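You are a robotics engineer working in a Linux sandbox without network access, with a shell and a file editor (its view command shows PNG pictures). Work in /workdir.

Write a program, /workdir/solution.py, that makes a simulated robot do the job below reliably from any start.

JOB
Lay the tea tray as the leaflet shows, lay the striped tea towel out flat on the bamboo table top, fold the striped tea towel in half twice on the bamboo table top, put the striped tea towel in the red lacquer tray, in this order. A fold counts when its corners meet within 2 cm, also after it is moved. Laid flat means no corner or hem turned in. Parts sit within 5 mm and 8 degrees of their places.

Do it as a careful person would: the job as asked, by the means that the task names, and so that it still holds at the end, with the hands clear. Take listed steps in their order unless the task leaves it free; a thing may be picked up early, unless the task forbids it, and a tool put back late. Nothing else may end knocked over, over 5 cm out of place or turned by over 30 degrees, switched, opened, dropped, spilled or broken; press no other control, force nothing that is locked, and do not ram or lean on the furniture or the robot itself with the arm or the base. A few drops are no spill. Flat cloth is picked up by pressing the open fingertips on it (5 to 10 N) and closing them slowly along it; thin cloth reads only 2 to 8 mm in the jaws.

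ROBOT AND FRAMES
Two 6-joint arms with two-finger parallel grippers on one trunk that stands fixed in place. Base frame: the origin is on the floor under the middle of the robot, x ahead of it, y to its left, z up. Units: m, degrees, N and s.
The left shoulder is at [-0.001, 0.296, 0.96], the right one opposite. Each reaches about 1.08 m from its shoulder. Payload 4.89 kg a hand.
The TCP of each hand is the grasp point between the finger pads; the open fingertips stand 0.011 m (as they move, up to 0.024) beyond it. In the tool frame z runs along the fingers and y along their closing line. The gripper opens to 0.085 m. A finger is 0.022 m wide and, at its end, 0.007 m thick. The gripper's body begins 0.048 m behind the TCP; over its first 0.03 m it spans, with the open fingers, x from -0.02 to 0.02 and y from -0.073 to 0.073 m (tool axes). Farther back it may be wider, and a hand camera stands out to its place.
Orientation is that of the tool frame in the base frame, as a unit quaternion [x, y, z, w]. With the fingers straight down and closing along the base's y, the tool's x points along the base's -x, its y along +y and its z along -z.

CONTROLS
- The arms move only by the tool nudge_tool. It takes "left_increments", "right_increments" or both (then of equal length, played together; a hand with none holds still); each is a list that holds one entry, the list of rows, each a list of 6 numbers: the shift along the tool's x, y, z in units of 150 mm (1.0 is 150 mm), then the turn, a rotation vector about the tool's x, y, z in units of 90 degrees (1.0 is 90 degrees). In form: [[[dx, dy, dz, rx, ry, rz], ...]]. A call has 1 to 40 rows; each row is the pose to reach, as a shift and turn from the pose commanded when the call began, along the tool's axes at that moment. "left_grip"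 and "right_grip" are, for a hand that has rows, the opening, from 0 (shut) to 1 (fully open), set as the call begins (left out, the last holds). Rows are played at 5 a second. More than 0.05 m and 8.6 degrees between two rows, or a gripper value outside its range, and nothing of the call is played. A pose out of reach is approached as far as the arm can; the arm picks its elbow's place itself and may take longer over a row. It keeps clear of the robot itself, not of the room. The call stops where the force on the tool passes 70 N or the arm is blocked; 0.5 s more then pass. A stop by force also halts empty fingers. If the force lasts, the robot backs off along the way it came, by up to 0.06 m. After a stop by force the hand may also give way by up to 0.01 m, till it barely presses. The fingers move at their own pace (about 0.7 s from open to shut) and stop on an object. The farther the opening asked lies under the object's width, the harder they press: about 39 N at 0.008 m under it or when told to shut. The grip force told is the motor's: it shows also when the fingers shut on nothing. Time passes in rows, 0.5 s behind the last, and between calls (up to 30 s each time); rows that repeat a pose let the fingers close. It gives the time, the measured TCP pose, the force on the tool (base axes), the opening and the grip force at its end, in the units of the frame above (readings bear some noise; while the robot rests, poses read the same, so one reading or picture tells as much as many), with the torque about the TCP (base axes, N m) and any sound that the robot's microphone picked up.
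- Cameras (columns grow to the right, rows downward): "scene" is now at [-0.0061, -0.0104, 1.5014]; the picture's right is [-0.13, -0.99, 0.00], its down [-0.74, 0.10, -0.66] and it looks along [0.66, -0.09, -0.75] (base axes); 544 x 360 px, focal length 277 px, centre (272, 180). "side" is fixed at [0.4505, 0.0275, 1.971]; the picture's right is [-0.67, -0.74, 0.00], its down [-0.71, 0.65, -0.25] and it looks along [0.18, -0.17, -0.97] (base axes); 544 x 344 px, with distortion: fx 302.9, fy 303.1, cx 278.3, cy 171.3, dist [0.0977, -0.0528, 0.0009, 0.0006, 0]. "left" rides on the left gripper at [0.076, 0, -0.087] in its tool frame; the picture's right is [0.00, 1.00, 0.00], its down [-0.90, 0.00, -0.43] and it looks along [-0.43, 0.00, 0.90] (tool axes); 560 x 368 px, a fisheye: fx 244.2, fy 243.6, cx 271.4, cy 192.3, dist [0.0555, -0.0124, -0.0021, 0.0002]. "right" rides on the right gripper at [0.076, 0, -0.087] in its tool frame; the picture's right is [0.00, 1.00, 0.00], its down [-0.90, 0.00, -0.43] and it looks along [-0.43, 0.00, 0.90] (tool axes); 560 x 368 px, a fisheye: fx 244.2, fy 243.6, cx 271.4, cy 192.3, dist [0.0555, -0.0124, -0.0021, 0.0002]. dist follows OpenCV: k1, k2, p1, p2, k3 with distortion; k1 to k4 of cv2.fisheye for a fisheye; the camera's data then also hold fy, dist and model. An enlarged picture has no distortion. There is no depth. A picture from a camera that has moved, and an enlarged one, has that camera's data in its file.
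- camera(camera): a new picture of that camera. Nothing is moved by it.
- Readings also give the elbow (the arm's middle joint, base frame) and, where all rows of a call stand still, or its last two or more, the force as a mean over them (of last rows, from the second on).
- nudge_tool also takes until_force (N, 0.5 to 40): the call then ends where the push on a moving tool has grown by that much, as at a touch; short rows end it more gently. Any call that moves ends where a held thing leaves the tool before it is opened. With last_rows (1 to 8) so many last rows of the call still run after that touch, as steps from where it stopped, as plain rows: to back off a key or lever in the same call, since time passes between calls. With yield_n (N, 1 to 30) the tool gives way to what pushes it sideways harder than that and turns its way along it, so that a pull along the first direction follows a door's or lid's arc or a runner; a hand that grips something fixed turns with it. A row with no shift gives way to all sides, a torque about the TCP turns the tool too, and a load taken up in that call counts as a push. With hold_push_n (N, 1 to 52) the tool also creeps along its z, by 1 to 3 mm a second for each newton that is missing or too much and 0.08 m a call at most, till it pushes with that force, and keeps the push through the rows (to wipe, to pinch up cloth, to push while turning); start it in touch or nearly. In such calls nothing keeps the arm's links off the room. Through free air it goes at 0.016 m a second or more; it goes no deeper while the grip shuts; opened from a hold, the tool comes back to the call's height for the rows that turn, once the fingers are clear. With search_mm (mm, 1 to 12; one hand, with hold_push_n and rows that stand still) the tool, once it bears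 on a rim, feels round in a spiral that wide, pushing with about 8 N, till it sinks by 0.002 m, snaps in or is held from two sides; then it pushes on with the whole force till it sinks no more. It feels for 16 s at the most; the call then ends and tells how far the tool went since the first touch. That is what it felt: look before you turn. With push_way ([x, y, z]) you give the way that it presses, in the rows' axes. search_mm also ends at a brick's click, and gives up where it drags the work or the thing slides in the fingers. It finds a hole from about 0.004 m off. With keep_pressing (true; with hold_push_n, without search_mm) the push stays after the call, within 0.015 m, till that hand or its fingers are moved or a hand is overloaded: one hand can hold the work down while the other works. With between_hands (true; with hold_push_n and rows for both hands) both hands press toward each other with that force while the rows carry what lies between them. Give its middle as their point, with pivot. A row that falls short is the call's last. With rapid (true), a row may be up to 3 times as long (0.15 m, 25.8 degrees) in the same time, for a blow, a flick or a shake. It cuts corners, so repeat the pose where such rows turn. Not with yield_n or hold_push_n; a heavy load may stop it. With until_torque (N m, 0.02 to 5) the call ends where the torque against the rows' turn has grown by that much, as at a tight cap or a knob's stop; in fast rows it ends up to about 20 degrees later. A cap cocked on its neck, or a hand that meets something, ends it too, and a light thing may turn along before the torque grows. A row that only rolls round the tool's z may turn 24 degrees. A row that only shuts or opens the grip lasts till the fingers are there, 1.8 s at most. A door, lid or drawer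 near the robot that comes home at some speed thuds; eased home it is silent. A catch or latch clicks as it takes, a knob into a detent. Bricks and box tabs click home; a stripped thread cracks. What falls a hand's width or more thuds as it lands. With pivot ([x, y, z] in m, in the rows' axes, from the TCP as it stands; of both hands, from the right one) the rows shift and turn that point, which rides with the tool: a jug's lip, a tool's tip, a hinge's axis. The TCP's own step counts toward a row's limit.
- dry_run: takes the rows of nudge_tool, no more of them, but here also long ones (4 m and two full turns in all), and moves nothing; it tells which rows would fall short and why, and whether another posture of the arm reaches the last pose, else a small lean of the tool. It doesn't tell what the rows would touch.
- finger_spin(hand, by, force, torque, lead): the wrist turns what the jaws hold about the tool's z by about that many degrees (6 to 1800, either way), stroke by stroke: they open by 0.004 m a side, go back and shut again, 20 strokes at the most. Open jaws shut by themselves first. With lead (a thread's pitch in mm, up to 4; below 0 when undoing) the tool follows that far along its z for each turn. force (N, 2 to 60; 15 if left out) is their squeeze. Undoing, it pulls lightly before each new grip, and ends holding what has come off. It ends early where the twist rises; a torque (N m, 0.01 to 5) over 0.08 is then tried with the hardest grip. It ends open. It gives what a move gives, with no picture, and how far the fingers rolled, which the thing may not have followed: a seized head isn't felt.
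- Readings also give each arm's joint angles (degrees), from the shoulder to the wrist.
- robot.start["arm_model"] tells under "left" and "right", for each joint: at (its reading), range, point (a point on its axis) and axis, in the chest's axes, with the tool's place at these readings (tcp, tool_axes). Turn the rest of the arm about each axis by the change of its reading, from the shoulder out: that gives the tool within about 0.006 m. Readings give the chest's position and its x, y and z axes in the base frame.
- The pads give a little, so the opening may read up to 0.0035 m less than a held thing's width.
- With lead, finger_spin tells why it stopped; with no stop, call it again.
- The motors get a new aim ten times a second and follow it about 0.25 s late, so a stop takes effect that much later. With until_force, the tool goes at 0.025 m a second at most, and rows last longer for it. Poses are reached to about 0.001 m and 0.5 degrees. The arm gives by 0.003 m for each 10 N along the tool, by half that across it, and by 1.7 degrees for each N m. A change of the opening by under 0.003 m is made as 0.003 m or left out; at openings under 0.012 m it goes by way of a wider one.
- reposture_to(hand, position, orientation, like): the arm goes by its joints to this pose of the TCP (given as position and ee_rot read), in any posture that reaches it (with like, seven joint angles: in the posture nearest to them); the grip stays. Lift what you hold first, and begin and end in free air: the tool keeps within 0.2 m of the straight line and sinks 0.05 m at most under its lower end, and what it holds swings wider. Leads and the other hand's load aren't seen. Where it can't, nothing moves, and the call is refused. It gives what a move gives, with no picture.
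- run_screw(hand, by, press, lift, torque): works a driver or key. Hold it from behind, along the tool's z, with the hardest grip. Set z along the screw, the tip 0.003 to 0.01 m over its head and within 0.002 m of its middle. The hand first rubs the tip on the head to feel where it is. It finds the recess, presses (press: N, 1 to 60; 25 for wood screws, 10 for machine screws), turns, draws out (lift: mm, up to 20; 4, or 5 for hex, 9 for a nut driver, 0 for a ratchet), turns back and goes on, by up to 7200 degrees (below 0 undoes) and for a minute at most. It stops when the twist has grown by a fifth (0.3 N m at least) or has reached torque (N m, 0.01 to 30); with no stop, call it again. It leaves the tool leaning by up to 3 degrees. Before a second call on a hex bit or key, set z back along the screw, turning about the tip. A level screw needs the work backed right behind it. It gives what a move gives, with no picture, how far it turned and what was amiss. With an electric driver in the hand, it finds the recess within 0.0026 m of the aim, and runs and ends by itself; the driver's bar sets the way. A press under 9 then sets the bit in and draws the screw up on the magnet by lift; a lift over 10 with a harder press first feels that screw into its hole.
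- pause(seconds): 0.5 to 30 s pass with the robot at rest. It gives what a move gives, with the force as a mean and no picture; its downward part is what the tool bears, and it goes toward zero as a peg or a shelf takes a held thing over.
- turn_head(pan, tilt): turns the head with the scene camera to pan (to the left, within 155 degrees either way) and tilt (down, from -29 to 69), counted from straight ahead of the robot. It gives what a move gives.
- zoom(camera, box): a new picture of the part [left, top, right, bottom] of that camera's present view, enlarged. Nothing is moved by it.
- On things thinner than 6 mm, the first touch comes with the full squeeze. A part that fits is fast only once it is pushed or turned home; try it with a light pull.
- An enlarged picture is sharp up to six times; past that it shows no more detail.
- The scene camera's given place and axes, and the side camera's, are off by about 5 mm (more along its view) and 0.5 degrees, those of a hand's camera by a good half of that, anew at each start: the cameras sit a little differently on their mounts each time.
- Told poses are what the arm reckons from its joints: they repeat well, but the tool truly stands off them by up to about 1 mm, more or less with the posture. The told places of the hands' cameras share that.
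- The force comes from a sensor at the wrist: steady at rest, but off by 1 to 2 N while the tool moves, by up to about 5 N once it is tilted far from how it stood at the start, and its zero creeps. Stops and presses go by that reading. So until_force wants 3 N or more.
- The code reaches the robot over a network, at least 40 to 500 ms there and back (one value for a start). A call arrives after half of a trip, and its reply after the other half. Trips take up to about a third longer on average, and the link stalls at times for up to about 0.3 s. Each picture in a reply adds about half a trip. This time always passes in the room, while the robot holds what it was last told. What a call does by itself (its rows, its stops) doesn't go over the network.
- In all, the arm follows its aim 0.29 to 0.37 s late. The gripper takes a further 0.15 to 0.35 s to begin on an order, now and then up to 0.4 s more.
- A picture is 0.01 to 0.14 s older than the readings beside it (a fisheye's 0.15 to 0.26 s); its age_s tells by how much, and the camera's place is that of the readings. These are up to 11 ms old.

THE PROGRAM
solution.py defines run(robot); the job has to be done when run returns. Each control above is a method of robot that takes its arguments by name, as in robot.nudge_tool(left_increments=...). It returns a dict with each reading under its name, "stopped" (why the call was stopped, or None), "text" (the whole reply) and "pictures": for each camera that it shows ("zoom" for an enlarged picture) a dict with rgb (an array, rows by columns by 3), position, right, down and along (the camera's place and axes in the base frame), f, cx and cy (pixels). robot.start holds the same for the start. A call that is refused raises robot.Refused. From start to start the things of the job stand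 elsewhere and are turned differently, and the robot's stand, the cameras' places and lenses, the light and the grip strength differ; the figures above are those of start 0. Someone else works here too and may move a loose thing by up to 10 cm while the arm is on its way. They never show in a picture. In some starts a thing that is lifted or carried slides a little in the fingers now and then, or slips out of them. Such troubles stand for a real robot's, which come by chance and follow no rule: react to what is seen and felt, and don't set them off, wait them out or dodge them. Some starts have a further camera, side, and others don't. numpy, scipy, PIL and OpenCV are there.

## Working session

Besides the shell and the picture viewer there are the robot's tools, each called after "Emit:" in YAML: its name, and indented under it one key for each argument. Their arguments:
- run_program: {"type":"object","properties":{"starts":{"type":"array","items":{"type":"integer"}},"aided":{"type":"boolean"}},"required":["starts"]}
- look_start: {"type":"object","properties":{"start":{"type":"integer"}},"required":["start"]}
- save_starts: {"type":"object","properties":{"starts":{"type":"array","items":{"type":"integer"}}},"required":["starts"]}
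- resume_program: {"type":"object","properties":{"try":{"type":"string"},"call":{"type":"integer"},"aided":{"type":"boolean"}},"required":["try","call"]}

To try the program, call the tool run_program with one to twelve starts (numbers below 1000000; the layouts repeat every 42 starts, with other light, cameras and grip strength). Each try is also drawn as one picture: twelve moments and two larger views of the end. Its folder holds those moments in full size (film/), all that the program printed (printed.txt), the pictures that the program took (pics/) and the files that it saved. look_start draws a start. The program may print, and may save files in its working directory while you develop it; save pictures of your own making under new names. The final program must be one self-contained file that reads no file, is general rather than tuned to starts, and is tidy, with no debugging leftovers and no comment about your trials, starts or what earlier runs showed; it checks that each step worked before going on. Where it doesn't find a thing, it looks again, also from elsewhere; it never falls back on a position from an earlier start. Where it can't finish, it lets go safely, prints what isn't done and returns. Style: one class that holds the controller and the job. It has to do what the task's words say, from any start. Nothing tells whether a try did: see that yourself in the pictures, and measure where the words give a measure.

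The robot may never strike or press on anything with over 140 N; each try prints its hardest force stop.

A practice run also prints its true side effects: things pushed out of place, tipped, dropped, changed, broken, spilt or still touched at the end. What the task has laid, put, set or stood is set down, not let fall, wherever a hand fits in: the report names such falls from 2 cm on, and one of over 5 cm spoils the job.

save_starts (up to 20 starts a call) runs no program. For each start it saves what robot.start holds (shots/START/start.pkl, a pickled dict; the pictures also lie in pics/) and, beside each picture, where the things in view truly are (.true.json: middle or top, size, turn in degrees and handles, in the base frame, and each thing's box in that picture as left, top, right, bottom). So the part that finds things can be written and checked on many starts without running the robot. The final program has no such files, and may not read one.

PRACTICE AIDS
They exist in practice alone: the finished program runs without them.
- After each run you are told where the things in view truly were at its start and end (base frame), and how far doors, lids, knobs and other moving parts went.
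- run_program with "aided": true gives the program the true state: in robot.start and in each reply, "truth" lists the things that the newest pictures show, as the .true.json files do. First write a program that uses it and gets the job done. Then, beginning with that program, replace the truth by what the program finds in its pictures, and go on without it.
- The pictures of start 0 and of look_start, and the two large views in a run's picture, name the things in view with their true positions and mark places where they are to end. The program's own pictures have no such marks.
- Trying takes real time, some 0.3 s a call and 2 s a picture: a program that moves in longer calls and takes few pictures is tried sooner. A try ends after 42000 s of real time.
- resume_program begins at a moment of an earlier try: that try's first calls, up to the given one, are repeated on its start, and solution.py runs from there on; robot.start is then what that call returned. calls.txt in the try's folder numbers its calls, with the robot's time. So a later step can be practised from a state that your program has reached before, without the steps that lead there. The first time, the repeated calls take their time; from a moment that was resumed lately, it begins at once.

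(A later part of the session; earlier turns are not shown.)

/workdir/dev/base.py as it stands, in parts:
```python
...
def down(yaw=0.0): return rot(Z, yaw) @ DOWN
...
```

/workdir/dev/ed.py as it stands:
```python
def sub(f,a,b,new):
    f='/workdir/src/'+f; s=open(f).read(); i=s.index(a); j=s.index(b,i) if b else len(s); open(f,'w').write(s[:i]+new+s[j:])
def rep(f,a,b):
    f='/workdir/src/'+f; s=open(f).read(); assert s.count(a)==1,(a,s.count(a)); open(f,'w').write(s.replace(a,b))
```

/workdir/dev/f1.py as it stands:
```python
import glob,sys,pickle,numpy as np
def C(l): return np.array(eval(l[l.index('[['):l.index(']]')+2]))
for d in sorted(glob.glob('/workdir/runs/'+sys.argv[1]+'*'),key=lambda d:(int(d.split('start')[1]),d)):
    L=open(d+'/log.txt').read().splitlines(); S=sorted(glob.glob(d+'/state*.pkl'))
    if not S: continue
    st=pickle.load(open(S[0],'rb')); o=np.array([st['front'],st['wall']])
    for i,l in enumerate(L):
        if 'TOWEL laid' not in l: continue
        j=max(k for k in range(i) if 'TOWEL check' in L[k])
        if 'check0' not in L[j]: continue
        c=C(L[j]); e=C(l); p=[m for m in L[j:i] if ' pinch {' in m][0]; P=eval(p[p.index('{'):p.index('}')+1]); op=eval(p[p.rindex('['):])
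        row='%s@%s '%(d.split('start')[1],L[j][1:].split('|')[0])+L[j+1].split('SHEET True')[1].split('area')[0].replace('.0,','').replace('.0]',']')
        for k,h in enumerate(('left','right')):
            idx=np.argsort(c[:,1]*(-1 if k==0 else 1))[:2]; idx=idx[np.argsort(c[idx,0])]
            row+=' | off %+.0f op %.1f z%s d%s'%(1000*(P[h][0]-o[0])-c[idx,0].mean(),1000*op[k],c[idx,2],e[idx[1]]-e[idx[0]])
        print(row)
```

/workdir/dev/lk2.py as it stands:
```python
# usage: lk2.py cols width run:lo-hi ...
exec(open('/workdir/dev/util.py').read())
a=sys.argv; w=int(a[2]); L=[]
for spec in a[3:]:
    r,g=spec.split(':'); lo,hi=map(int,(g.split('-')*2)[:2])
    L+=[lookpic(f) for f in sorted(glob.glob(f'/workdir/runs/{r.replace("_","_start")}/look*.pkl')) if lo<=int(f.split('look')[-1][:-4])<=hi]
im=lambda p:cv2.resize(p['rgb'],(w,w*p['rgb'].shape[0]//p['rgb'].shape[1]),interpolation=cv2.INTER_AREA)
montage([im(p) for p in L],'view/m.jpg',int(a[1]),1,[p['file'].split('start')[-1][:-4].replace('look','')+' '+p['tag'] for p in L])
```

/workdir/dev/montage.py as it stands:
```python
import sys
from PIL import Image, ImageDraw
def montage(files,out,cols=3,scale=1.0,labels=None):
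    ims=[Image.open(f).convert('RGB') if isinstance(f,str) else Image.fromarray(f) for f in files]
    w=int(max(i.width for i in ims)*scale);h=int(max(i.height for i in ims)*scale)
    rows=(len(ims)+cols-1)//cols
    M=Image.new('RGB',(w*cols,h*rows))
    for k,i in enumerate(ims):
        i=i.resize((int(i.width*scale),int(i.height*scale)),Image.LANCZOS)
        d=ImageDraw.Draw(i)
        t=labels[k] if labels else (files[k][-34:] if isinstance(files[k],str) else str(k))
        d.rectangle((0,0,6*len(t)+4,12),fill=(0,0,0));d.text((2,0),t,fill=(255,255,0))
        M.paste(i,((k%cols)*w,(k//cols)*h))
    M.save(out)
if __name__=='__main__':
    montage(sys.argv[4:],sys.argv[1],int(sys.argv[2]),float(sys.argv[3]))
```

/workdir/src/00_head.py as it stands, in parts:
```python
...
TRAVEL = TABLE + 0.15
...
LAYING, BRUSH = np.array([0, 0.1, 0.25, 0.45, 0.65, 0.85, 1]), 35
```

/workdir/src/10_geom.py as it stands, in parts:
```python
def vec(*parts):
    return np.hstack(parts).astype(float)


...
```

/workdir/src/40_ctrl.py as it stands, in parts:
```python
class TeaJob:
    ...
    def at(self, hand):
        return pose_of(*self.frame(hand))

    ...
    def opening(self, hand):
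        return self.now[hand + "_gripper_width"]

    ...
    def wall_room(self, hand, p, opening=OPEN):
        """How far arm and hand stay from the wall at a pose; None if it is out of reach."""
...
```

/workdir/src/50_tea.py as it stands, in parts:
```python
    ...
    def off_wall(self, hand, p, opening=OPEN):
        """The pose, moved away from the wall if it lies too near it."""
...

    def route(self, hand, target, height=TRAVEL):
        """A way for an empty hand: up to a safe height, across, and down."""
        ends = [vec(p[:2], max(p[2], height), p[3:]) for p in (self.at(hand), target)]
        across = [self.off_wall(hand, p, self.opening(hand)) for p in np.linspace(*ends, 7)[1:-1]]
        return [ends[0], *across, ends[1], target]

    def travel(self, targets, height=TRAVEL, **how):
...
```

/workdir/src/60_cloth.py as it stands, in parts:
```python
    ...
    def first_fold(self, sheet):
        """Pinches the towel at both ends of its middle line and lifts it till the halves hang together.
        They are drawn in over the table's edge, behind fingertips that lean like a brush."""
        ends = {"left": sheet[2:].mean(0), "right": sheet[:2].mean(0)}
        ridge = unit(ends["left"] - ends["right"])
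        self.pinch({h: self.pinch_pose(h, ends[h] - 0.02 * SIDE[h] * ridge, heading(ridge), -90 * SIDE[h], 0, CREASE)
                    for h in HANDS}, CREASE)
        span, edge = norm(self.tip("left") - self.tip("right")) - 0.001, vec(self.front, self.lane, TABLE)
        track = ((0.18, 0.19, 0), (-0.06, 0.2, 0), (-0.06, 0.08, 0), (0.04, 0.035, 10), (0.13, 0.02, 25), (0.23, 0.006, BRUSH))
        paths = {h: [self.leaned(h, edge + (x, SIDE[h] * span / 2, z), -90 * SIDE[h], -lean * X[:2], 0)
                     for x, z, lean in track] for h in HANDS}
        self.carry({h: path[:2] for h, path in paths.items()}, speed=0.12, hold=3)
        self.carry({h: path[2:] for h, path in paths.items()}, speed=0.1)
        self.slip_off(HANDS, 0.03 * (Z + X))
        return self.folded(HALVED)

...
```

```bash
cd /workdir && python3 dev/sum.py 033; python3 dev/f1.py 033; cat dev/util.py dev/t37.py
```

```text
== 2 [283|629s|2476]@101:22 D33@116:37 (stop!) R ! the fingers got no hold of the towel.
     @134:38 D37@149:48 W25@164:98 F23@186:99+ stroke@195:100+ <210 5,23+> <219 5,23+> <228 5,23+> <237 5,23+> <<251 15+>> <<262 18+>> <<276 13+>> | [283|629s|2476] END
== 6 [397|967s|4890]@132:25 D34@147:38 W21@162:94 F26@184:100+ stroke@193:100+ (short!) ! a hand was stopped on its way (out of r
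      shake@223:25 D23@238:34 D42@253:44 W20@268:92 F26@290:97+ (short!) ! a hand was stopped on its way (out of r
      shake@322:27 D17@337:33 D32@352:32 W15@367:61 D34@382:51 D30@397:64 | KeyError: 'time'
== 10 [370|1028s|5122]@102:26 D32@117:37 W22@132:74 F23@154:99 W26@169:91 F25@191:100 D42@206:48 W22@221:96 F25@243:99 D43@258:51 W22@273:88 F25@295:98 D40@310:48 D28@325:35 D41@340:25 D41@355:28 D43@370:28 | KeyError: 'time'
== 11 [330|892s|4918]@101:24 D34@116:36 W21@131:62 D38@146:44 W21@161:94 F26@183:99+ stroke@192:99+ (short!) ! a hand was stopped on its way (out of r
      (short!) ! a hand was stopped on its way (out of r
      shake@225:27 D22@240:27 D22@255:21 D25@270:21 D22@285:43 W16@300:65 D39@315:49 W21@330:87 | KeyError: 'time'
== 12 [360|882s|4904]@101:24 D39@116:48 W22@131:84 F26@153:99+ <168 8,9-> ! the fold came out uneven.
      shake@186:26 (stop!) (short!) ! the towel has left the fingers.
     @202:19 D27@217:32 W21@232:87 F26@254:97+ <269 19,24-> ! the fold came out uneven.
      shake@285:22 D17@300:24 D16@315:26 W24@330:25 D25@345:31 W26@360:54 | KeyError: 'time'
== 14 [349|844s|4821]@116:26 D34@131:38 W23@146:95 F26@168:99+ (short!) ! a hand was stopped on its way (out of r
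      (short!) ! a hand was stopped on its way (out of r
      (short!) ! a hand was stopped on its way (out of r
      shake@200:27 D25@215:22 D27@230:27 D26@245:27 D27@260:44 D31@275:40 shake@289:20 D25@304:31 D20@319:46 W15@334:42 D37@349:46 | KeyError: 'time'
== 15 [367|945s|4953]@101:25 D35@116:36 W22@131:88 F26@153:100+ (short!) ! a hand was stopped on its way (out of r
      shake@183:26 D29@198:58 (stop!) R W23@218:90 F26@240:99 W25@255:88 F26@277:100 D42@292:52 D28@307:45 D42@322:29 D31@337:30 D42@352:42 (gap!) W17@367:80 | KeyError: 'time'
== 18 [383|931s|4995]@101:20 D34@116:47 W20@131:93 F26@153:99+ stroke@162:99+ (short!) ! a hand was stopped on its way (out of r
      shake@192:22 D26@207:31 D40@222:52 W22@237:97+ (short!) ! a hand was stopped on its way (out of r
      shake@269:25 (stop!) (short!) ! the towel has left the fingers.
     @286:23 D19@301:32 D26@316:40 W20@331:76 D41@346:46 W21@361:84 F26@383:97+ | KeyError: 'time'
== 21 [369|927s|4974]@101:23 D20@116:69 W21@131:98+ <146 15,26-> ! the fold came out uneven.
      shake@162:24 D20@177:47 W22@192:74 D35@207:53 W20@222:89 F26@244:99+ <259 5,7+> <268 5,6+> <277 6,6+> ! the fingers missed the towel's end.
      shake@309:25 D31@324:23 D31@339:23 D30@354:52 D27@369:79 | KeyError: 'time'
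== 24 [438|1060s|4269]@226:24 D36@241:42 D23@256:42 D41@271:35 W21@286:83 F26@308:99+ stroke@315:99+ W26@330:91 F26@352:100+ stroke@359:100+ <374 4,12+> <383 3,12+> <392 3,17+> <<406 19+>> <<417 20+>> <<431 17+>> | [438|1060s|4269] END
== 29 [287|661s|2308]@113:26 D34@128:39 W21@143:81 F26@165:100+ stroke@174:100+ <189 5,15+> <198 5,16+> <207 5,15+> <<221 15+>> <<232 15+>> <<246 36->> ! the towel came to lie untidily in the t
      ! the red tray was not found.
      ! the red tray was not found.
      ! the red tray was not found.
      ! the red tray was not found.
      ! the red tray was not found.
      ! spreading and folding the towel into th
      | [287|661s|2308] END
== 31 [372|1016s|5019] (stop!) (short!)@129:24 D36@144:43 W22@159:76 F24@181:99+ stroke@190:99+ (short!) ! a hand was stopped on its way (out of r
      shake@222:25 D30@237:34 D28@252:49 D28@267:71 D39@282:47 W19@297:79 D40@312:52 D26@327:65 (gap!) W19@342:80 D38@357:55 D27@372:84 | KeyError: 'time'
2@195  ([357 294 356 299], 0.0045, [6 3 0 4])  | off -2 op 2.4 z[16  6] d[ -5   9 -19] | off -2 op 2.4 z[1 1] d[-4  3 -1]
6@193  ([357 293 354 297], 0.0041, [4 1 0 6])  | off +2 op 2.5 z[13 10] d[ -7   8 -13] | off -5 op 2.9 z[1 1] d[-1  3  0]
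6@290  ([350 289 356 294], 0.0059, [3 1 3 4])  | off +0 op 2.5 z[1 5] d[-2 -7  0] | off -3 op 2.5 z[1 5] d[-1 -8 -3]
11@192  ([359 291 350 296], 0.0041, [6 3 2 3])  | off -2 op 2.4 z[9 2] d[ -3   5 -10] | off -1 op 2.4 z[1 1] d[-2  3 -1]
12@153  ([352 291 358 295], 0.0037, [1 5 3 3])  | off -2 op 2.4 z[1 1] d[-2 -9  1] | off -5 op 2.0 z[5 1] d[ 0 -6 -5]
12@254  ([358 287 349 298], 0.0082, [5 2 1 2])  | off -6 op 2.0 z[1 1] d[ 0 19  0] | off -4 op 5.5 z[5 4] d[-12  21  -3]
14@168  ([353 293 356 298], 0.0037, [4 1 1 3])  | off -2 op 2.4 z[1 6] d[-1  4 -3] | off -1 op 2.7 z[1 1] d[-1  3 -2]
15@153  ([355 292 360 295], 0.0025, [1 2 2 4])  | off -2 op 2.8 z[5 1] d[-2 -3 -2] | off +3 op 2.8 z[ 2 13] d[ 1 -5 -5]
18@162  ([358 289 354 296], 0.0037, [5 2 1 4])  | off -3 op 2.4 z[12  2] d[ -5  11 -12] | off -3 op 2.9 z[1 1] d[-5  7  0]
18@237  ([344 289 359 291], 0.0056, [7 1 5 7])  | off -3 op 2.4 z[17  1] d[ -9   7 -17] | off +0 op 1.9 z[1 2] d[ 0 -1 -2]
21@131  ([356 287 350 296], 0.0066, [6 7 3 2])  | off -6 op 2.8 z[10  6] d[-21 -11 -11] | off -1 op 1.9 z[1 1] d[ -3 -15  -2]
21@244  ([355 290 355 297], 0.0047, [5 4 4 2])  | off -3 op 1.9 z[1 7] d[-1  5 -2] | off +3 op 2.5 z[1 1] d[-3  6  0]
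24@359  ([355 294 359 297], 0.0046, [3 1 0 5])  | off +1 op 2.9 z[ 1 17] d[-3 -2 -1] | off -3 op 2.3 z[9 6] d[ -4  -5 -10]
29@174  ([360 295 357 298], 0.0057, [4 4 1 2])  | off -3 op 2.5 z[10  6] d[ -5   9 -11] | off -0 op 2.5 z[1 1] d[-1  5 -1]
31@190  ([354 292 354 297], 0.0029, [3 2 1 5])  | off -2 op 2.4 z[16  5] d[ -5  11 -17] | off -2 op 2.4 z[1 1] d[-6  6  0]
import glob, json, pickle, sys
sys.path.insert(0,'/workdir/dev')
from montage import montage
from PIL import Image
for f in sorted(glob.glob('/workdir/src/[0-3]*.py')): exec(compile(open(f).read(),f,'exec'))
np.set_printoptions(precision=4, suppress=True, linewidth=200)
def truth(i):
    T={}
    for f in glob.glob(f'/workdir/shots/{i}/pics/*.true.json'):
        for t in json.load(open(f))['things']: T[t['name'],tuple(t.get('centre',t.get('top')))]=t
    return list(T.values())
def prep(pic):
    pic['tone']=(pic['rgb'].astype(np.float32)+1)/wood_colour(pic['rgb'],pic['mask']); return pic
def startpic(i,h):
    st=pickle.load(open(f'/workdir/shots/{i}/start.pkl','rb')); pic=st['pictures'][h]
    pic['mask']=unhidden(pic,np.array(st[h+'_position'])+finger_blocks(st[h+'_gripper_width'])@Rotation.from_quat(st[h+'_ee_rot']).as_matrix().T) if h!='scene' else np.ones(pic['rgb'].shape[:2],np.uint8)
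    return prep(pic)
def filepic(f):
    pic={k:(np.array(v) if isinstance(v,list) else v) for k,v in json.load(open(f.replace('.png','.json'))).items()}
    pic['rgb']=np.array(Image.open(f).convert('RGB')); pic['mask']=np.ones(pic['rgb'].shape[:2],np.uint8)
    return prep(pic)
def disp(tone,seen=None):
    im=np.clip(tone*np.array([190,150,95]),0,255).astype(np.uint8)
    if seen is not None: im[~seen]=im[~seen]//2+np.array([60,0,60],np.uint8)
    return im
def flip(im): return np.ascontiguousarray(im[::-1,::-1])
def lookpic(f):
    p=pickle.load(open(f,'rb')); im=cv2.imdecode(p.pop('png'),cv2.IMREAD_UNCHANGED); p['rgb']=np.ascontiguousarray(im[...,:3]); p['mask']=np.ascontiguousarray(im[...,3]); p['file']=f
    return prep(p)
def looks(pat,tag=None):
    out=[]
    for f in sorted(glob.glob(f'/workdir/runs/{pat}/**/look*.pkl',recursive=True)):
        p=lookpic(f)
        if tag is None or p['tag']==tag: out.append(p)
    return out
def drawview(pic,view,marks=(),truthc=None):
    tone,seen=sample(pic,view['points']); im=np.ascontiguousarray(disp(tone,seen)); o=view['points'][0,0,:2]
    px=lambda p:tuple(np.round((np.asarray(p)[:2]-o)/VIEW_STEP).astype(int)[::-1].tolist())
    im[view['towel']&~grown(view['towel'],-1)]=(255,255,0)
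    tips=find_tips(view)
    for t,d,f in tips: cv2.line(im,px(t),px(t+.026*d),(255,0,0) if f<1 else (0,0,255),1)
    for c in truthc if truthc is not None else []: cv2.circle(im,px(c),3,(255,0,255),1)
    for m in marks: cv2.circle(im,px(m),2,(0,255,0),-1)
    im=flip(im)
    for t,d,f in tips:
        u=px(t); cv2.putText(im,'%.1f'%f,(im.shape[1]-u[0]+3,im.shape[0]-u[1]),0,.35,(0,0,0),1)
    return im
exec(open('/workdir/dev/util.py').read())
import inspect
src=open('/workdir/src/30_clothvision.py').read(); i=src.index('def short_edges'); j=src.index('def lies_open')
exec(src[i:j].replace('            if flaw <','            if tip[0]>F+.13: print("    ",hand,(tip-(F,W)).round(2),"flaw %.1f plain %.3f lack %.3f"%(flaw,plain,lacking))\n            if flaw <'))
ims=[];names=[]
for spec in sys.argv[1:]:
    r,n=spec.split(':'); d='/workdir/runs/'+r.replace('_','_start'); p=lookpic(f'{d}/look{n}.pkl'); s=pickle.load(open(sorted(glob.glob(d+'/state*.pkl'))[0],'rb')); F,W=s['front'],s['wall']
    v=towel_view(p,vec(F+.17,s['lane']+.03),(.2,.29),F); print(spec); e=short_edges(v)
    ims.append(drawview(p,v,list(np.linspace(e[0][1],e[0][4][0],12)) if e else [],p['truth']['striped tea towel'][0]['own_corners'])); names.append(spec)
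montage(ims,'view/m.jpg',4,1.1,names)
```

```bash
cd /workdir; for s in 2 24 29; do echo == $s; grep -E "TOWEL (check|laid|faces|pinched)|SHEET|tips|JUT" runs/033_start$s/log.txt | tail -n 24 | sed 's/\.0\([],]\)/\1/g; s/, / /g; s/|[0-9]*s|[0-9]*\]/]/' | cut -c1-150; done; cat dev/fake.py dev/t32.py
```

```text
== 2
[195] SHEET True ([357 294 356 299] 0.0045 [6 3 0 4]) area 1.005
[205] TOWEL laid [[70 613 1] [75 604 20] [70 312 2] [66 315 1]] 0.51 0.762 [0.0024 0.0024]
[205]    tips [[230 587 11] [229 335 11]] [[0 1 0] [-0.5 -0.5 -0.7]]
[210] TOWEL check1 [[70 613 1] [75 603 21] [70 312 2] [66 315 1]] 0.51 0.761 [0.0224 0.0848]
[210] SHEET True ([179 295 177 302] 0.0044 [7 1 1 4]) area 1.017
[219] TOWEL check1 [[326 575 1] [316 570 21] [28 594 2] [30 598 1]] 0.51 0.761 [0.0848 0.0848]
[219] SHEET True ([298 175 300 177] 0.0035 [1 2 3 5]) area 1.009
[228] TOWEL check1 [[293 581 1] [283 576 21] [-8 587 2] [-5 591 1]] 0.52 0.761 [0.0848 0.0848]
[228] SHEET True ([298 176 300 176] 0.0108 [5 2 3 7]) area 1.005
[237] TOWEL check1 [[279 581 1] [269 576 21] [-19 582 -4] [-17 586 -6]] 0.5 0.761 [0.0848 0.0848]
[237] SHEET True ([294 177 294 176] 0.0171 [5 1 2 6]) area 0.991
[237] JUT {'left': -0.0214 'right': -0.0214}
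[244] TOWEL faces [[276 582 1] [266 578 21] [-19 581 20] [-15 582 19]] 0.51 0.761 [0.0027 0.0024]
[244]    tips [[-11 571 5] [-13 433 6]] [[2.2 -10.1 3.9] [-0.1 8.5 1.5]]
[251] TOWEL check2 [[270 596 1] [265 595 10] [279 592 5] [277 590 8]] 0.26 0.759 [0.0196 0.0853]
[251] SHEET True ([149 179 148 182] 0.0038 [3 4 5 1]) area 1.027
[262] TOWEL check2 [[213 468 1] [213 474 12] [204 460 5] [203 464 8]] 0.26 0.759 [0.0853 0.0853]
[262] SHEET True ([179 151 182 148] 0.0038 [4 6 1 3]) area 1.036
[268] TOWEL pinched [[219 478 1] [219 485 13] [210 471 6] [209 475 10]] 0.25 0.766 [0.0032 0.0853]
[268]    tips [[181 626 4] [49 191 260]] [[1.3 -0.3 3.8] [0.3 -0.1 -0.8]]
[271] TOWEL laid [[284 721 5] [284 725 15] [277 715 13] [277 721 15]] 0.25 0.768 [0.0032 0.0853]
[271]    tips [[223 865 17] [49 191 260]] [[2.2 -2.2 2.6] [-0.4 -0.6 -0.7]]
[276] TOWEL check2 [[284 723 5] [284 728 15] [277 718 12] [277 723 15]] 0.26 0.765 [0.0224 0.0853]
[276] SHEET True ([179 154 176 147] 0.0034 [2 5 2 3]) area 1.027
== 24
[352] SHEET True ([356 294 358 297] 0.0073 [11 1 1 4]) area 1.006
[359] TOWEL check0 [[28 606 1] [378 602 17] [383 314 6] [31 314 9]] 1.0 0.757 [0 0.0848]
[359] SHEET True ([355 294 359 297] 0.0046 [3 1 0 5]) area 1.008
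[369] TOWEL laid [[71 612 2] [68 610 1] [67 315 1] [71 320 11]] 0.51 0.763 [0.0029 0.0023]
[369]    tips [[230 589 11] [229 337 9]] [[2.2 -0.3 -2] [-1.2 0.3 -0.2]]
[374] TOWEL check1 [[71 612 2] [68 610 1] [67 315 1] [70 320 11]] 0.51 0.751 [0.0216 0.0851]
[374] SHEET True ([179 297 175 302] 0.0041 [6 1 2 5]) area 1.013
[383] TOWEL check1 [[325 571 2] [323 573 1] [32 602 1] [37 599 11]] 0.51 0.752 [0.0851 0.0851]
[383] SHEET True ([298 174 300 177] 0.0029 [1 2 3 5]) area 1.006
[392] TOWEL check1 [[277 583 2] [275 585 1] [-18 591 -5] [-14 588 11]] 0.5 0.751 [0.0851 0.0851]
[392] SHEET True ([293 174 296 179] 0.0177 [2 2 3 11]) area 0.989
[392] JUT {'left': -0.0205 'right': -0.0234}
[399] TOWEL faces [[275 583 2] [274 586 1] [-17 583 19] [-14 585 23]] 0.51 0.763 [0.0032 0.0023]
[399]    tips [[-12 572 6] [-13 437 5]] [[1.8 -10.8 1.4] [0.8 10.7 -0.7]]
[406] TOWEL check2 [[276 600 2] [273 602 1] [277 591 16] [273 595 4]] 0.26 0.758 [0.0196 0.0851]
[406] SHEET True ([147 177 146 183] 0.0026 [3 2 3 2]) area 1.016
[417] TOWEL check2 [[242 460 2] [244 462 1] [232 460 17] [237 464 4]] 0.26 0.759 [0.0851 0.0851]
[417] SHEET True ([178 150 182 148] 0.0031 [2 4 1 3]) area 1.030
[423] TOWEL pinched [[240 467 2] [242 469 1] [230 468 17] [235 471 4]] 0.24 0.776 [0.0049 0.0851]
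[423]    tips [[164 604 1] [51 190 259]] [[0.5 -1.4 4.1] [0.1 0.4 -0.7]]
[426] TOWEL laid [[233 722 6] [234 723 5] [226 723 19] [229 721 8]] 0.25 0.77 [0.0043 0.0851]
[426]    tips [[140 850 18] [51 190 259]] [[2 -1.7 -1.2] [0.1 0.6 -0.4]]
[431] TOWEL check2 [[233 723 6] [234 725 5] [227 725 20] [229 722 8]] 0.26 0.761 [0.0223 0.0851]
[431] SHEET True ([175 153 178 149] 0.002 [3 2 1 2]) area 1.024
== 29
[165] SHEET True ([359 296 357 297] 0.0076 [3 4 0 11]) area 1.014
[174] TOWEL check0 [[370 632 6] [20 615 10] [23 324 1] [378 336 1]] 1.0 0.75 [0 0.0848]
[174] SHEET True ([360 295 357 298] 0.0057 [4 4 1 2]) area 1.016
[184] TOWEL laid [[68 626 1] [73 617 12] [67 323 2] [66 328 1]] 0.5 0.763 [0.0025 0.0025]
[184]    tips [[231 599 11] [229 344 9]] [[-1.6 1.6 1.2] [-1.4 0 -1.1]]
[189] TOWEL check1 [[68 626 1] [73 617 12] [67 323 2] [66 328 1]] 0.51 0.752 [0.0225 0.0853]
[189] SHEET True ([179 298 177 307] 0.0042 [6 2 1 4]) area 1.031
[198] TOWEL check1 [[326 592 1] [317 586 13] [26 600 2] [31 601 1]] 0.51 0.753 [0.0848 0.0853]
[198] SHEET True ([298 178 305 176] 0.0035 [1 2 2 5]) area 1.020
[207] TOWEL check1 [[288 591 1] [279 586 12] [-14 600 0] [-9 601 -1]] 0.51 0.752 [0.0848 0.0853]
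[207] SHEET True ([296 178 303 176] 0.0167 [5 2 2 4]) area 1.011
[207] JUT {'left': -0.0177 'right': -0.0194}
[214] TOWEL faces [[286 591 1] [276 586 13] [-11 596 22] [-6 594 18]] 0.51 0.762 [0.0027 0.0027]
[214]    tips [[-11 582 6] [-13 443 5]] [[0.3 -7 1.5] [0.6 8 1.7]]
[221] TOWEL check2 [[284 602 1] [275 598 12] [284 599 10] [278 596 13]] 0.25 0.766 [0.0205 0.0853]
[221] SHEET True ([148 181 146 181] 0.0036 [5 2 5 1]) area 1.023
[232] TOWEL check2 [[335 470 1] [332 479 12] [330 470 11] [330 476 13]] 0.26 0.766 [0.0853 0.0853]
[232] SHEET True ([177 150 183 149] 0.004 [3 2 1 3]) area 1.037
[238] TOWEL pinched [[335 471 1] [333 479 11] [330 470 10] [342 495 7]] 0.26 0.775 [0.002 0.0853]
[238]    tips [[280 627 2] [51 190 259]] [[-0.9 1 3.5] [0.6 1.1 0.7]]
[241] TOWEL laid [[368 714 5] [366 721 15] [364 715 15] [374 749 11]] 0.27 0.782 [0.002 0.0853]
[241]    tips [[296 873 17] [51 190 259]] [[-1 -0.7 0.7] [0.2 0.9 0.4]]
[246] TOWEL check2 [[368 714 5] [366 722 15] [364 715 15] [374 749 11]] 0.27 0.779 [0.022 0.0853]
[246] SHEET False ([180 166 175 153] 0.0045 [2 6 6 5]) area 1.081
exec(open('/workdir/dev/util.py').read())
exec(compile(''.join(open(f).read() for f in sorted(glob.glob('/workdir/src/[4-8]*.py'))),'job','exec'))
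import types,traceback
class Fake(TeaJob):
    def play(s,rows,grip=None,**o):
        s.now=dict(s.now); who=[f.name for f in traceback.extract_stack() if f.filename=='job'][:2]
        for k in list(range(0,len(next(iter(rows.values()))),3))+[-1]:
            for h,P in rows.items():
                j=s.posture(h,P[k])
                if j is None:
                    j=s.joints(h)
                    if P[k][2]<TABLE+.045 or h in s.holding(): s.notes.add((h,*who,str((P[k]-vec(s.front,s.lane,TABLE,0,0,0)).round(2).tolist())))
                J=np.array(s.now[h+'_joint angles']); J[s.arm[h]['keep']]=j
                s.now.update({h+'_position':P[k][:3],h+'_ee_rot':Rotation.from_matrix(axes(P[k])).as_quat(),h+'_joint angles':J})
                if grip is not None: s.now[h+'_gripper_width']=max(grip,.003)
            B=[np.vstack([arm_balls(s.arm[h],s.joints(h)),np.c_[s.frame(h)[0]+hand_hull(s.opening(h))@s.frame(h)[1].T,np.zeros(len(hand_hull(0)))]]) for h in HANDS]
            for h,b in zip(HANDS,B):
                m,t=s.red_tray; over=(np.abs((b[:,:2]-m)@rot(Z,t)[:2,:2])<RED_TRAY/2+.003).all(1); b=b[norm(b[:,:3]-s.tip(h))>.0]
                far=norm(b[:,:3]-s.tip(h))>.06; top=np.maximum(TABLE+.018*over,map_height(s.fix,b[:,:3]))
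                c=(np.hypot(np.maximum(s.front-b[:,0],0),np.maximum(b[:,2]-top,0))-b[:,3])[far].min()
                w=forward(s.arm[h],s.joints(h))[2][4]
                if w[0]<.25 and w[2]<.865: s.gaps[('body',h,*who)]=min(round(w[2],3),s.gaps.get(('body',h,*who),1))
                w=s.wall_room(h,s.at(h),s.opening(h))
                if w is not None and w<.012: s.gaps[('wall',h,*who)]=min(round(w,3),s.gaps.get(('wall',h,*who),1))
                if c<.015: s.gaps[('room',h,*who)]=min(round(c,3),s.gaps.get(('room',h,*who),1))
            g=(norm(B[0][:,None,:3]-B[1][None,:,:3])-B[0][:,3:]-B[1][:,3]).min()
            if g<.012: s.gaps[tuple(who)]=min(round(g,3),s.gaps.get(tuple(who),1))
    def look(s,*a): return None
def fake(F,W,M,turn,back=.393):
    s=Fake(types.SimpleNamespace(start=pickle.load(open('/workdir/shots/0/start.pkl','rb')))); s.notes=set(); s.gaps={}
    s.front,s.wall,s.back,s.tray,s.red_tray=F,W,F+back,vec(F+.297,W+.15,90),(vec(F,W)+M,turn)
    s.seated={k:place_of(s.tray,k) for k in range(5)}
    globals()['find_red_tray']=lambda *a:s.red_tray
    s.fix=s.fixtures(); s.find_lane(); return s
def rect(c,size,a=0): return c+np.array([(-1,-1),(1,-1),(1,1),(-1,1)])*size/2@rot(Z,a)[:2,:2].T
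def one(a):
    s=fake(*a); F=s.front; c=rect(vec(F+.198,s.lane),TOWEL); out=[]
    def t(name,f):
        try: r=f(); return r
        except RuntimeError as e: out.append((name,str(e)))
    for w,idx in ((-X,(3,0)),(X,(2,1))):
        ends={h:(c[i],-SIDE[h]*Y[:2],-w[:2]) for h,i in zip(HANDS,idx)}
        y=t('edge',lambda:s.take_edge(ends)); out.append([s.at(h)[3:].round().tolist() for h in HANDS])
        if y: t('lay',lambda:(s.lay_flat if w[0]<0 else s.draw_over_edge)(y))
        t('look',lambda:s.look_down(vec(F+.2,s.lane+.03),.47,.31))
    s.take_edge({h:(c[i],-SIDE[h]*Y[:2],X[:2]) for h,i in zip(HANDS,(3,0))}); t('doubled',s.lay_doubled)
    for k in range(4): t('stroke',lambda:s.stroke_out(c,k)); out.append(s.at('left' if k>1 else 'right')[3:].round().tolist())
    nxt=iter([rect(vec(F+.195,s.lane+.045),TOWEL/(1,2)),rect(vec(F+.18,s.lane+.02),TOWEL/2),rect(s.red_tray[0]-.235*towards(a[3]+90),TOWEL[::-1]/2,a[3])])
    s.folded=lambda size:(s.look_down(vec(F+.2,s.lane+.03),.47,.31),next(nxt))[1]
    s.look_down(vec(F+.2,s.lane+.03),.47,.31)
    globals()['towel_view']=globals()['lies_as']=lambda *a:1
    t('fold',lambda:s.put_in_tray(s.fold_across(s.fold_lengthwise(c))))
    for h in HANDS: s.rest(h)
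    return a,out,s.notes,s.gaps
if __name__=='__main__':
    import multiprocessing as mp
    A=[(F,W,M,t) for F,W in ((.335,-.585),(.535,-.69)) for M,t in (((.31,.8),-5),((.23,.76),-24))]
    for r in mp.Pool(2).imap(one,A): print(str(r).replace('np.float64','').replace('.0,',',').replace('.0]',']'))
from fake import *
import fake as K
def two(a):
    s=fake(*a); F=s.front; s.trail=[]; c=rect(vec(F+.198,s.lane),TOWEL); out=None
    look=lambda:s.look_down(vec(F+.2,s.lane+.03),.47,.31); s.survey=look
    nxt=iter([rect(vec(F+.16,s.lane),HALVED),rect(vec(F+.17,s.lane+.04),HALVED[::-1]),rect(vec(F+.126,s.lane+.04),HALVED[::-1]),rect(vec(F+.2,s.lane+.04),TOWEL[::-1]/2),rect(s.red_tray[0]-.235*towards(a[3]+90),TOWEL/2,a[3])])
    s.folded=lambda *a:(look(),next(nxt))[1]; look()
    K.towel_view=K.lies_as=lambda *a:1
    try: s.put_in_tray(s.second_fold(s.first_fold(c)))
    except RuntimeError as e: out=traceback.format_exc()[-400:]
    return a,out,s.notes,s.gaps,[s.scoop_poses(h,s.lane+.04+.089*SIDE[h])[0][3]+90 for h in HANDS]
if __name__=='__main__':
    import multiprocessing as mp
    for r in mp.Pool(2).imap(two,[(.335,-.585,(.15,.765),0),(.535,-.69,(.25,.77),-19),(.335,-.69,(.23,.76),-24),(.535,-.585,(.15,.79),-5),(.38,-.585,(.31,.77),18),(.38,-.64,(.17,.76),2),(.485,-.64,(.3,.76),-3)]): print(str(r).replace('np.float64','').replace('.0,',',').replace('.0]',']'))
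```

```bash
cd /workdir && python3 dev/lk2.py 4 480 033_2:251-276 033_29:221-246 033_24:406-406
```

```text
(no output)
```

View /workdir/view/m.jpg

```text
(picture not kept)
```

```bash
cd /workdir/dev && cp -r ../src ../src_033 && cat > /tmp/p.py <<'EOF'
from ed import *
rep('50_tea.py','''    def route(self, hand, target, height=TRAVEL):
        """A way for an empty hand: up to a safe height, across, and down."""
        ends = [vec(p[:2], max(p[2], height), p[3:]) for p in (self.at(hand), target)]
        across = [self.off_wall(hand, p, self.opening(hand)) for p in np.linspace(*ends, 7)[1:-1]]
        return [ends[0], *across, ends[1], target]
''','''    def in_reach(self, hand, p):
        """The pose, or if it is out of reach, one that is more upright and nearer to the arm's mid range."""
        eased = np.linspace(p, vec(0.6, p[1:4], 0, 0), 11)
        return next((q for q in eased if self.wall_room(hand, q) is not None), p)

    def route(self, hand, target, height=TRAVEL):
        """A way for an empty hand: up to a safe height, across, and down."""
        ends = [self.in_reach(hand, vec(p[:2], max(p[2], height), p[3:])) for p in (self.at(hand), target)]
        across = [self.off_wall(hand, self.in_reach(hand, p), self.opening(hand)) for p in np.linspace(*ends, 7)[1:-1]]
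        return [ends[0], *across, ends[1], target]
''')
rep('60_cloth.py','(0.04, 0.035, 10), (0.13, 0.02, 25), (0.23, 0.006, BRUSH))','(0.04, 0.035, 10), (0.12, 0.02, 25), (0.2, 0.006, BRUSH))')
EOF
python3 /tmp/p.py 2>&1 || (cp /tmp/p.py p_tmp.py && python3 p_tmp.py); grep -n "in_reach" ../src/50_tea.py; sed -i 's/if P\[k\]\[2\]<TABLE+.045 or h in s.holding(): s.notes/s.notes/' fake.py; time python3 t32.py; cat f1.py
```

```text
Traceback (most recent call last):
  File "/tmp/p.py", line 1, in <module>
    from ed import *
ModuleNotFoundError: No module named 'ed'
13:    def in_reach(self, hand, p):
20:        ends = [self.in_reach(hand, vec(p[:2], max(p[2], height), p[3:])) for p in (self.at(hand), target)]
21:        across = [self.off_wall(hand, self.in_reach(hand, p), self.opening(hand)) for p in np.linspace(*ends, 7)[1:-1]]
((0.335, -0.585, (0.15, 0.765), 0), None, set(), {('room', 'right', 'second_fold', 'take_by_faces'): (0.003), ('room', 'left', 'second_fold', 'take_by_faces'): (0.005)}, [(-76.0), (103.0)])
((0.535, -0.69, (0.25, 0.77), -19), None, {('left', 'first_fold', 'slip_off', '[0.23, 0.13, 0.07, -90, -19.34, -12.44]'), ('left', 'first_fold', 'slip_off', '[0.24, 0.13, 0.07, -90, -19.34, -12.44]'), ('left', 'first_fold', 'look_down', '[0.23, 0.13, 0.09, -90, -18.37, -11.82]')}, {('room', 'right', 'second_fold', 'take_by_faces'): (0.001), ('room', 'left', 'second_fold', 'take_by_faces'): (0.006)}, [(-76.0), (87.0)])
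((0.335, -0.69, (0.23, 0.76), -24), None, set(), {('room', 'right', 'second_fold', 'take_by_faces'): (0.003), ('room', 'left', 'second_fold', 'take_by_faces'): (0.005), ('room', 'right', 'second_fold', 'move'): (0.009), ('room', 'right', 'second_fold', 'look_down'): (0.009)}, [(-76.0), (103.0)])
((0.535, -0.585, (0.15, 0.79), -5), None, {('left', 'first_fold', 'slip_off', '[0.24, 0.13, 0.07, -90, -26.45, -5.18]'), ('left', 'first_fold', 'look_down', '[0.24, 0.13, 0.09, -90, -25.79, -5.05]')}, {('room', 'right', 'second_fold', 'take_by_faces'): (0.001), ('room', 'left', 'second_fold', 'take_by_faces'): (0.006)}, [(-76.0), (87.0)])
((0.38, -0.585, (0.31, 0.77), 18), None, set(), {('room', 'right', 'second_fold', 'take_by_faces'): (0.001), ('room', 'left', 'second_fold', 'take_by_faces'): (0.006)}, [(-76.0), (87.0)])
((0.38, -0.64, (0.17, 0.76), 2), None, set(), {('room', 'right', 'second_fold', 'take_by_faces'): (0.001), ('room', 'left', 'second_fold', 'take_by_faces'): (0.006)}, [(-76.0), (87.0)])
((0.485, -0.64, (0.3, 0.76), -3), None, {('left', 'first_fold', 'slip_off', '[0.24, 0.13, 0.07, -90, -31.03, -3.03]'), ('left', 'first_fold', 'slip_off', '[0.24, 0.13, 0.06, -90, -31.03, -3.03]'), ('left', 'first_fold', 'look_down', '[0.24, 0.13, 0.09, -90, -29.51, -2.89]')}, {('room', 'right', 'second_fold', 'take_by_faces'): (0.001), ('room', 'left', 'second_fold', 'take_by_faces'): (0.006)}, [(-76.0), (87.0)])
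import glob,sys,pickle,numpy as np
def C(l): return np.array(eval(l[l.index('[['):l.index(']]')+2]))
for d in sorted(glob.glob('/workdir/runs/'+sys.argv[1]+'*'),key=lambda d:(int(d.split('start')[1]),d)):
    L=open(d+'/log.txt').read().splitlines(); S=sorted(glob.glob(d+'/state*.pkl'))
    if not S: continue
    st=pickle.load(open(S[0],'rb')); o=np.array([st['front'],st['wall']])
    for i,l in enumerate(L):
        if 'TOWEL laid' not in l: continue
        j=max(k for k in range(i) if 'TOWEL check' in L[k])
        if 'check0' not in L[j]: continue
        c=C(L[j]); e=C(l); p=[m for m in L[j:i] if ' pinch {' in m][0]; P=eval(p[p.index('{'):p.index('}')+1]); op=eval(p[p.rindex('['):])
        row='%s@%s '%(d.split('start')[1],L[j][1:].split('|')[0])+L[j+1].split('SHEET True')[1].split('area')[0].replace('.0,','').replace('.0]',']')
        for k,h in enumerate(('left','right')):
            idx=np.argsort(c[:,1]*(-1 if k==0 else 1))[:2]; idx=idx[np.argsort(c[idx,0])]
            row+=' | off %+.0f op %.1f z%s d%s'%(1000*(P[h][0]-o[0])-c[idx,0].mean(),1000*op[k],c[idx,2],e[idx[1]]-e[idx[0]])
        print(row)
real	0m33.216s
user	0m58.391s
sys	0m2.140s
```

```bash
cd /workdir && for s in 10 15; do grep -E "TOWEL check0|SHEET" runs/033_start$s/log.txt | sed 's/\.0\([],]\)/\1/g; s/, / /g; s/|[0-9]*s|[0-9]*\]/]/' | grep -E "^\[(154|191|243|295|240|277)\]" | cut -c1-150; done; python3 dev/lk2.py 3 500 033_10:154 033_10:191 033_10:243 033_10:295 033_15:240 033_15:277
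```

```text
[154] TOWEL check0 [[380 626 5] [43 605 19] [23 329 3] [376 334 1]] 0.99 0.759 [0 0.0851]
[154] SHEET False ([356 291 355 295] 0.0126 [4 3 1 17]) area 0.991
[191] TOWEL check0 [[367 634 4] [31 601 22] [25 324 2] [380 340 1]] 1.0 0.762 [0 0.0851]
[191] SHEET False ([355 296 358 297] 0.0135 [5 3 0 19]) area 1.004
[243] TOWEL check0 [[366 639 5] [21 601 14] [27 322 7] [365 362 1]] 0.99 0.754 [0 0.0847]
[243] SHEET False ([355 289 355 298] 0.0126 [2 10 1 15]) area 0.989
[295] TOWEL check0 [[350 663 4] [17 637 19] [-6 365 8] [340 376 1]] 0.98 0.759 [0 0.0851]
[295] SHEET False ([351 288 355 295] 0.0124 [2 4 2 14]) area 0.977
[240] TOWEL check0 [[28 594 3] [351 557 4] [380 294 4] [25 300 7]] 0.99 0.748 [0 0.0852]
[240] SHEET False ([357 292 352 296] 0.013 [2 0 19 3]) area 0.991
[277] TOWEL check0 [[26 593 3] [351 558 1] [378 296 8] [29 297 6]] 1.0 0.749 [0 0.0852]
[277] SHEET False ([353 291 356 299] 0.0159 [1 2 22 4]) area 0.995
```

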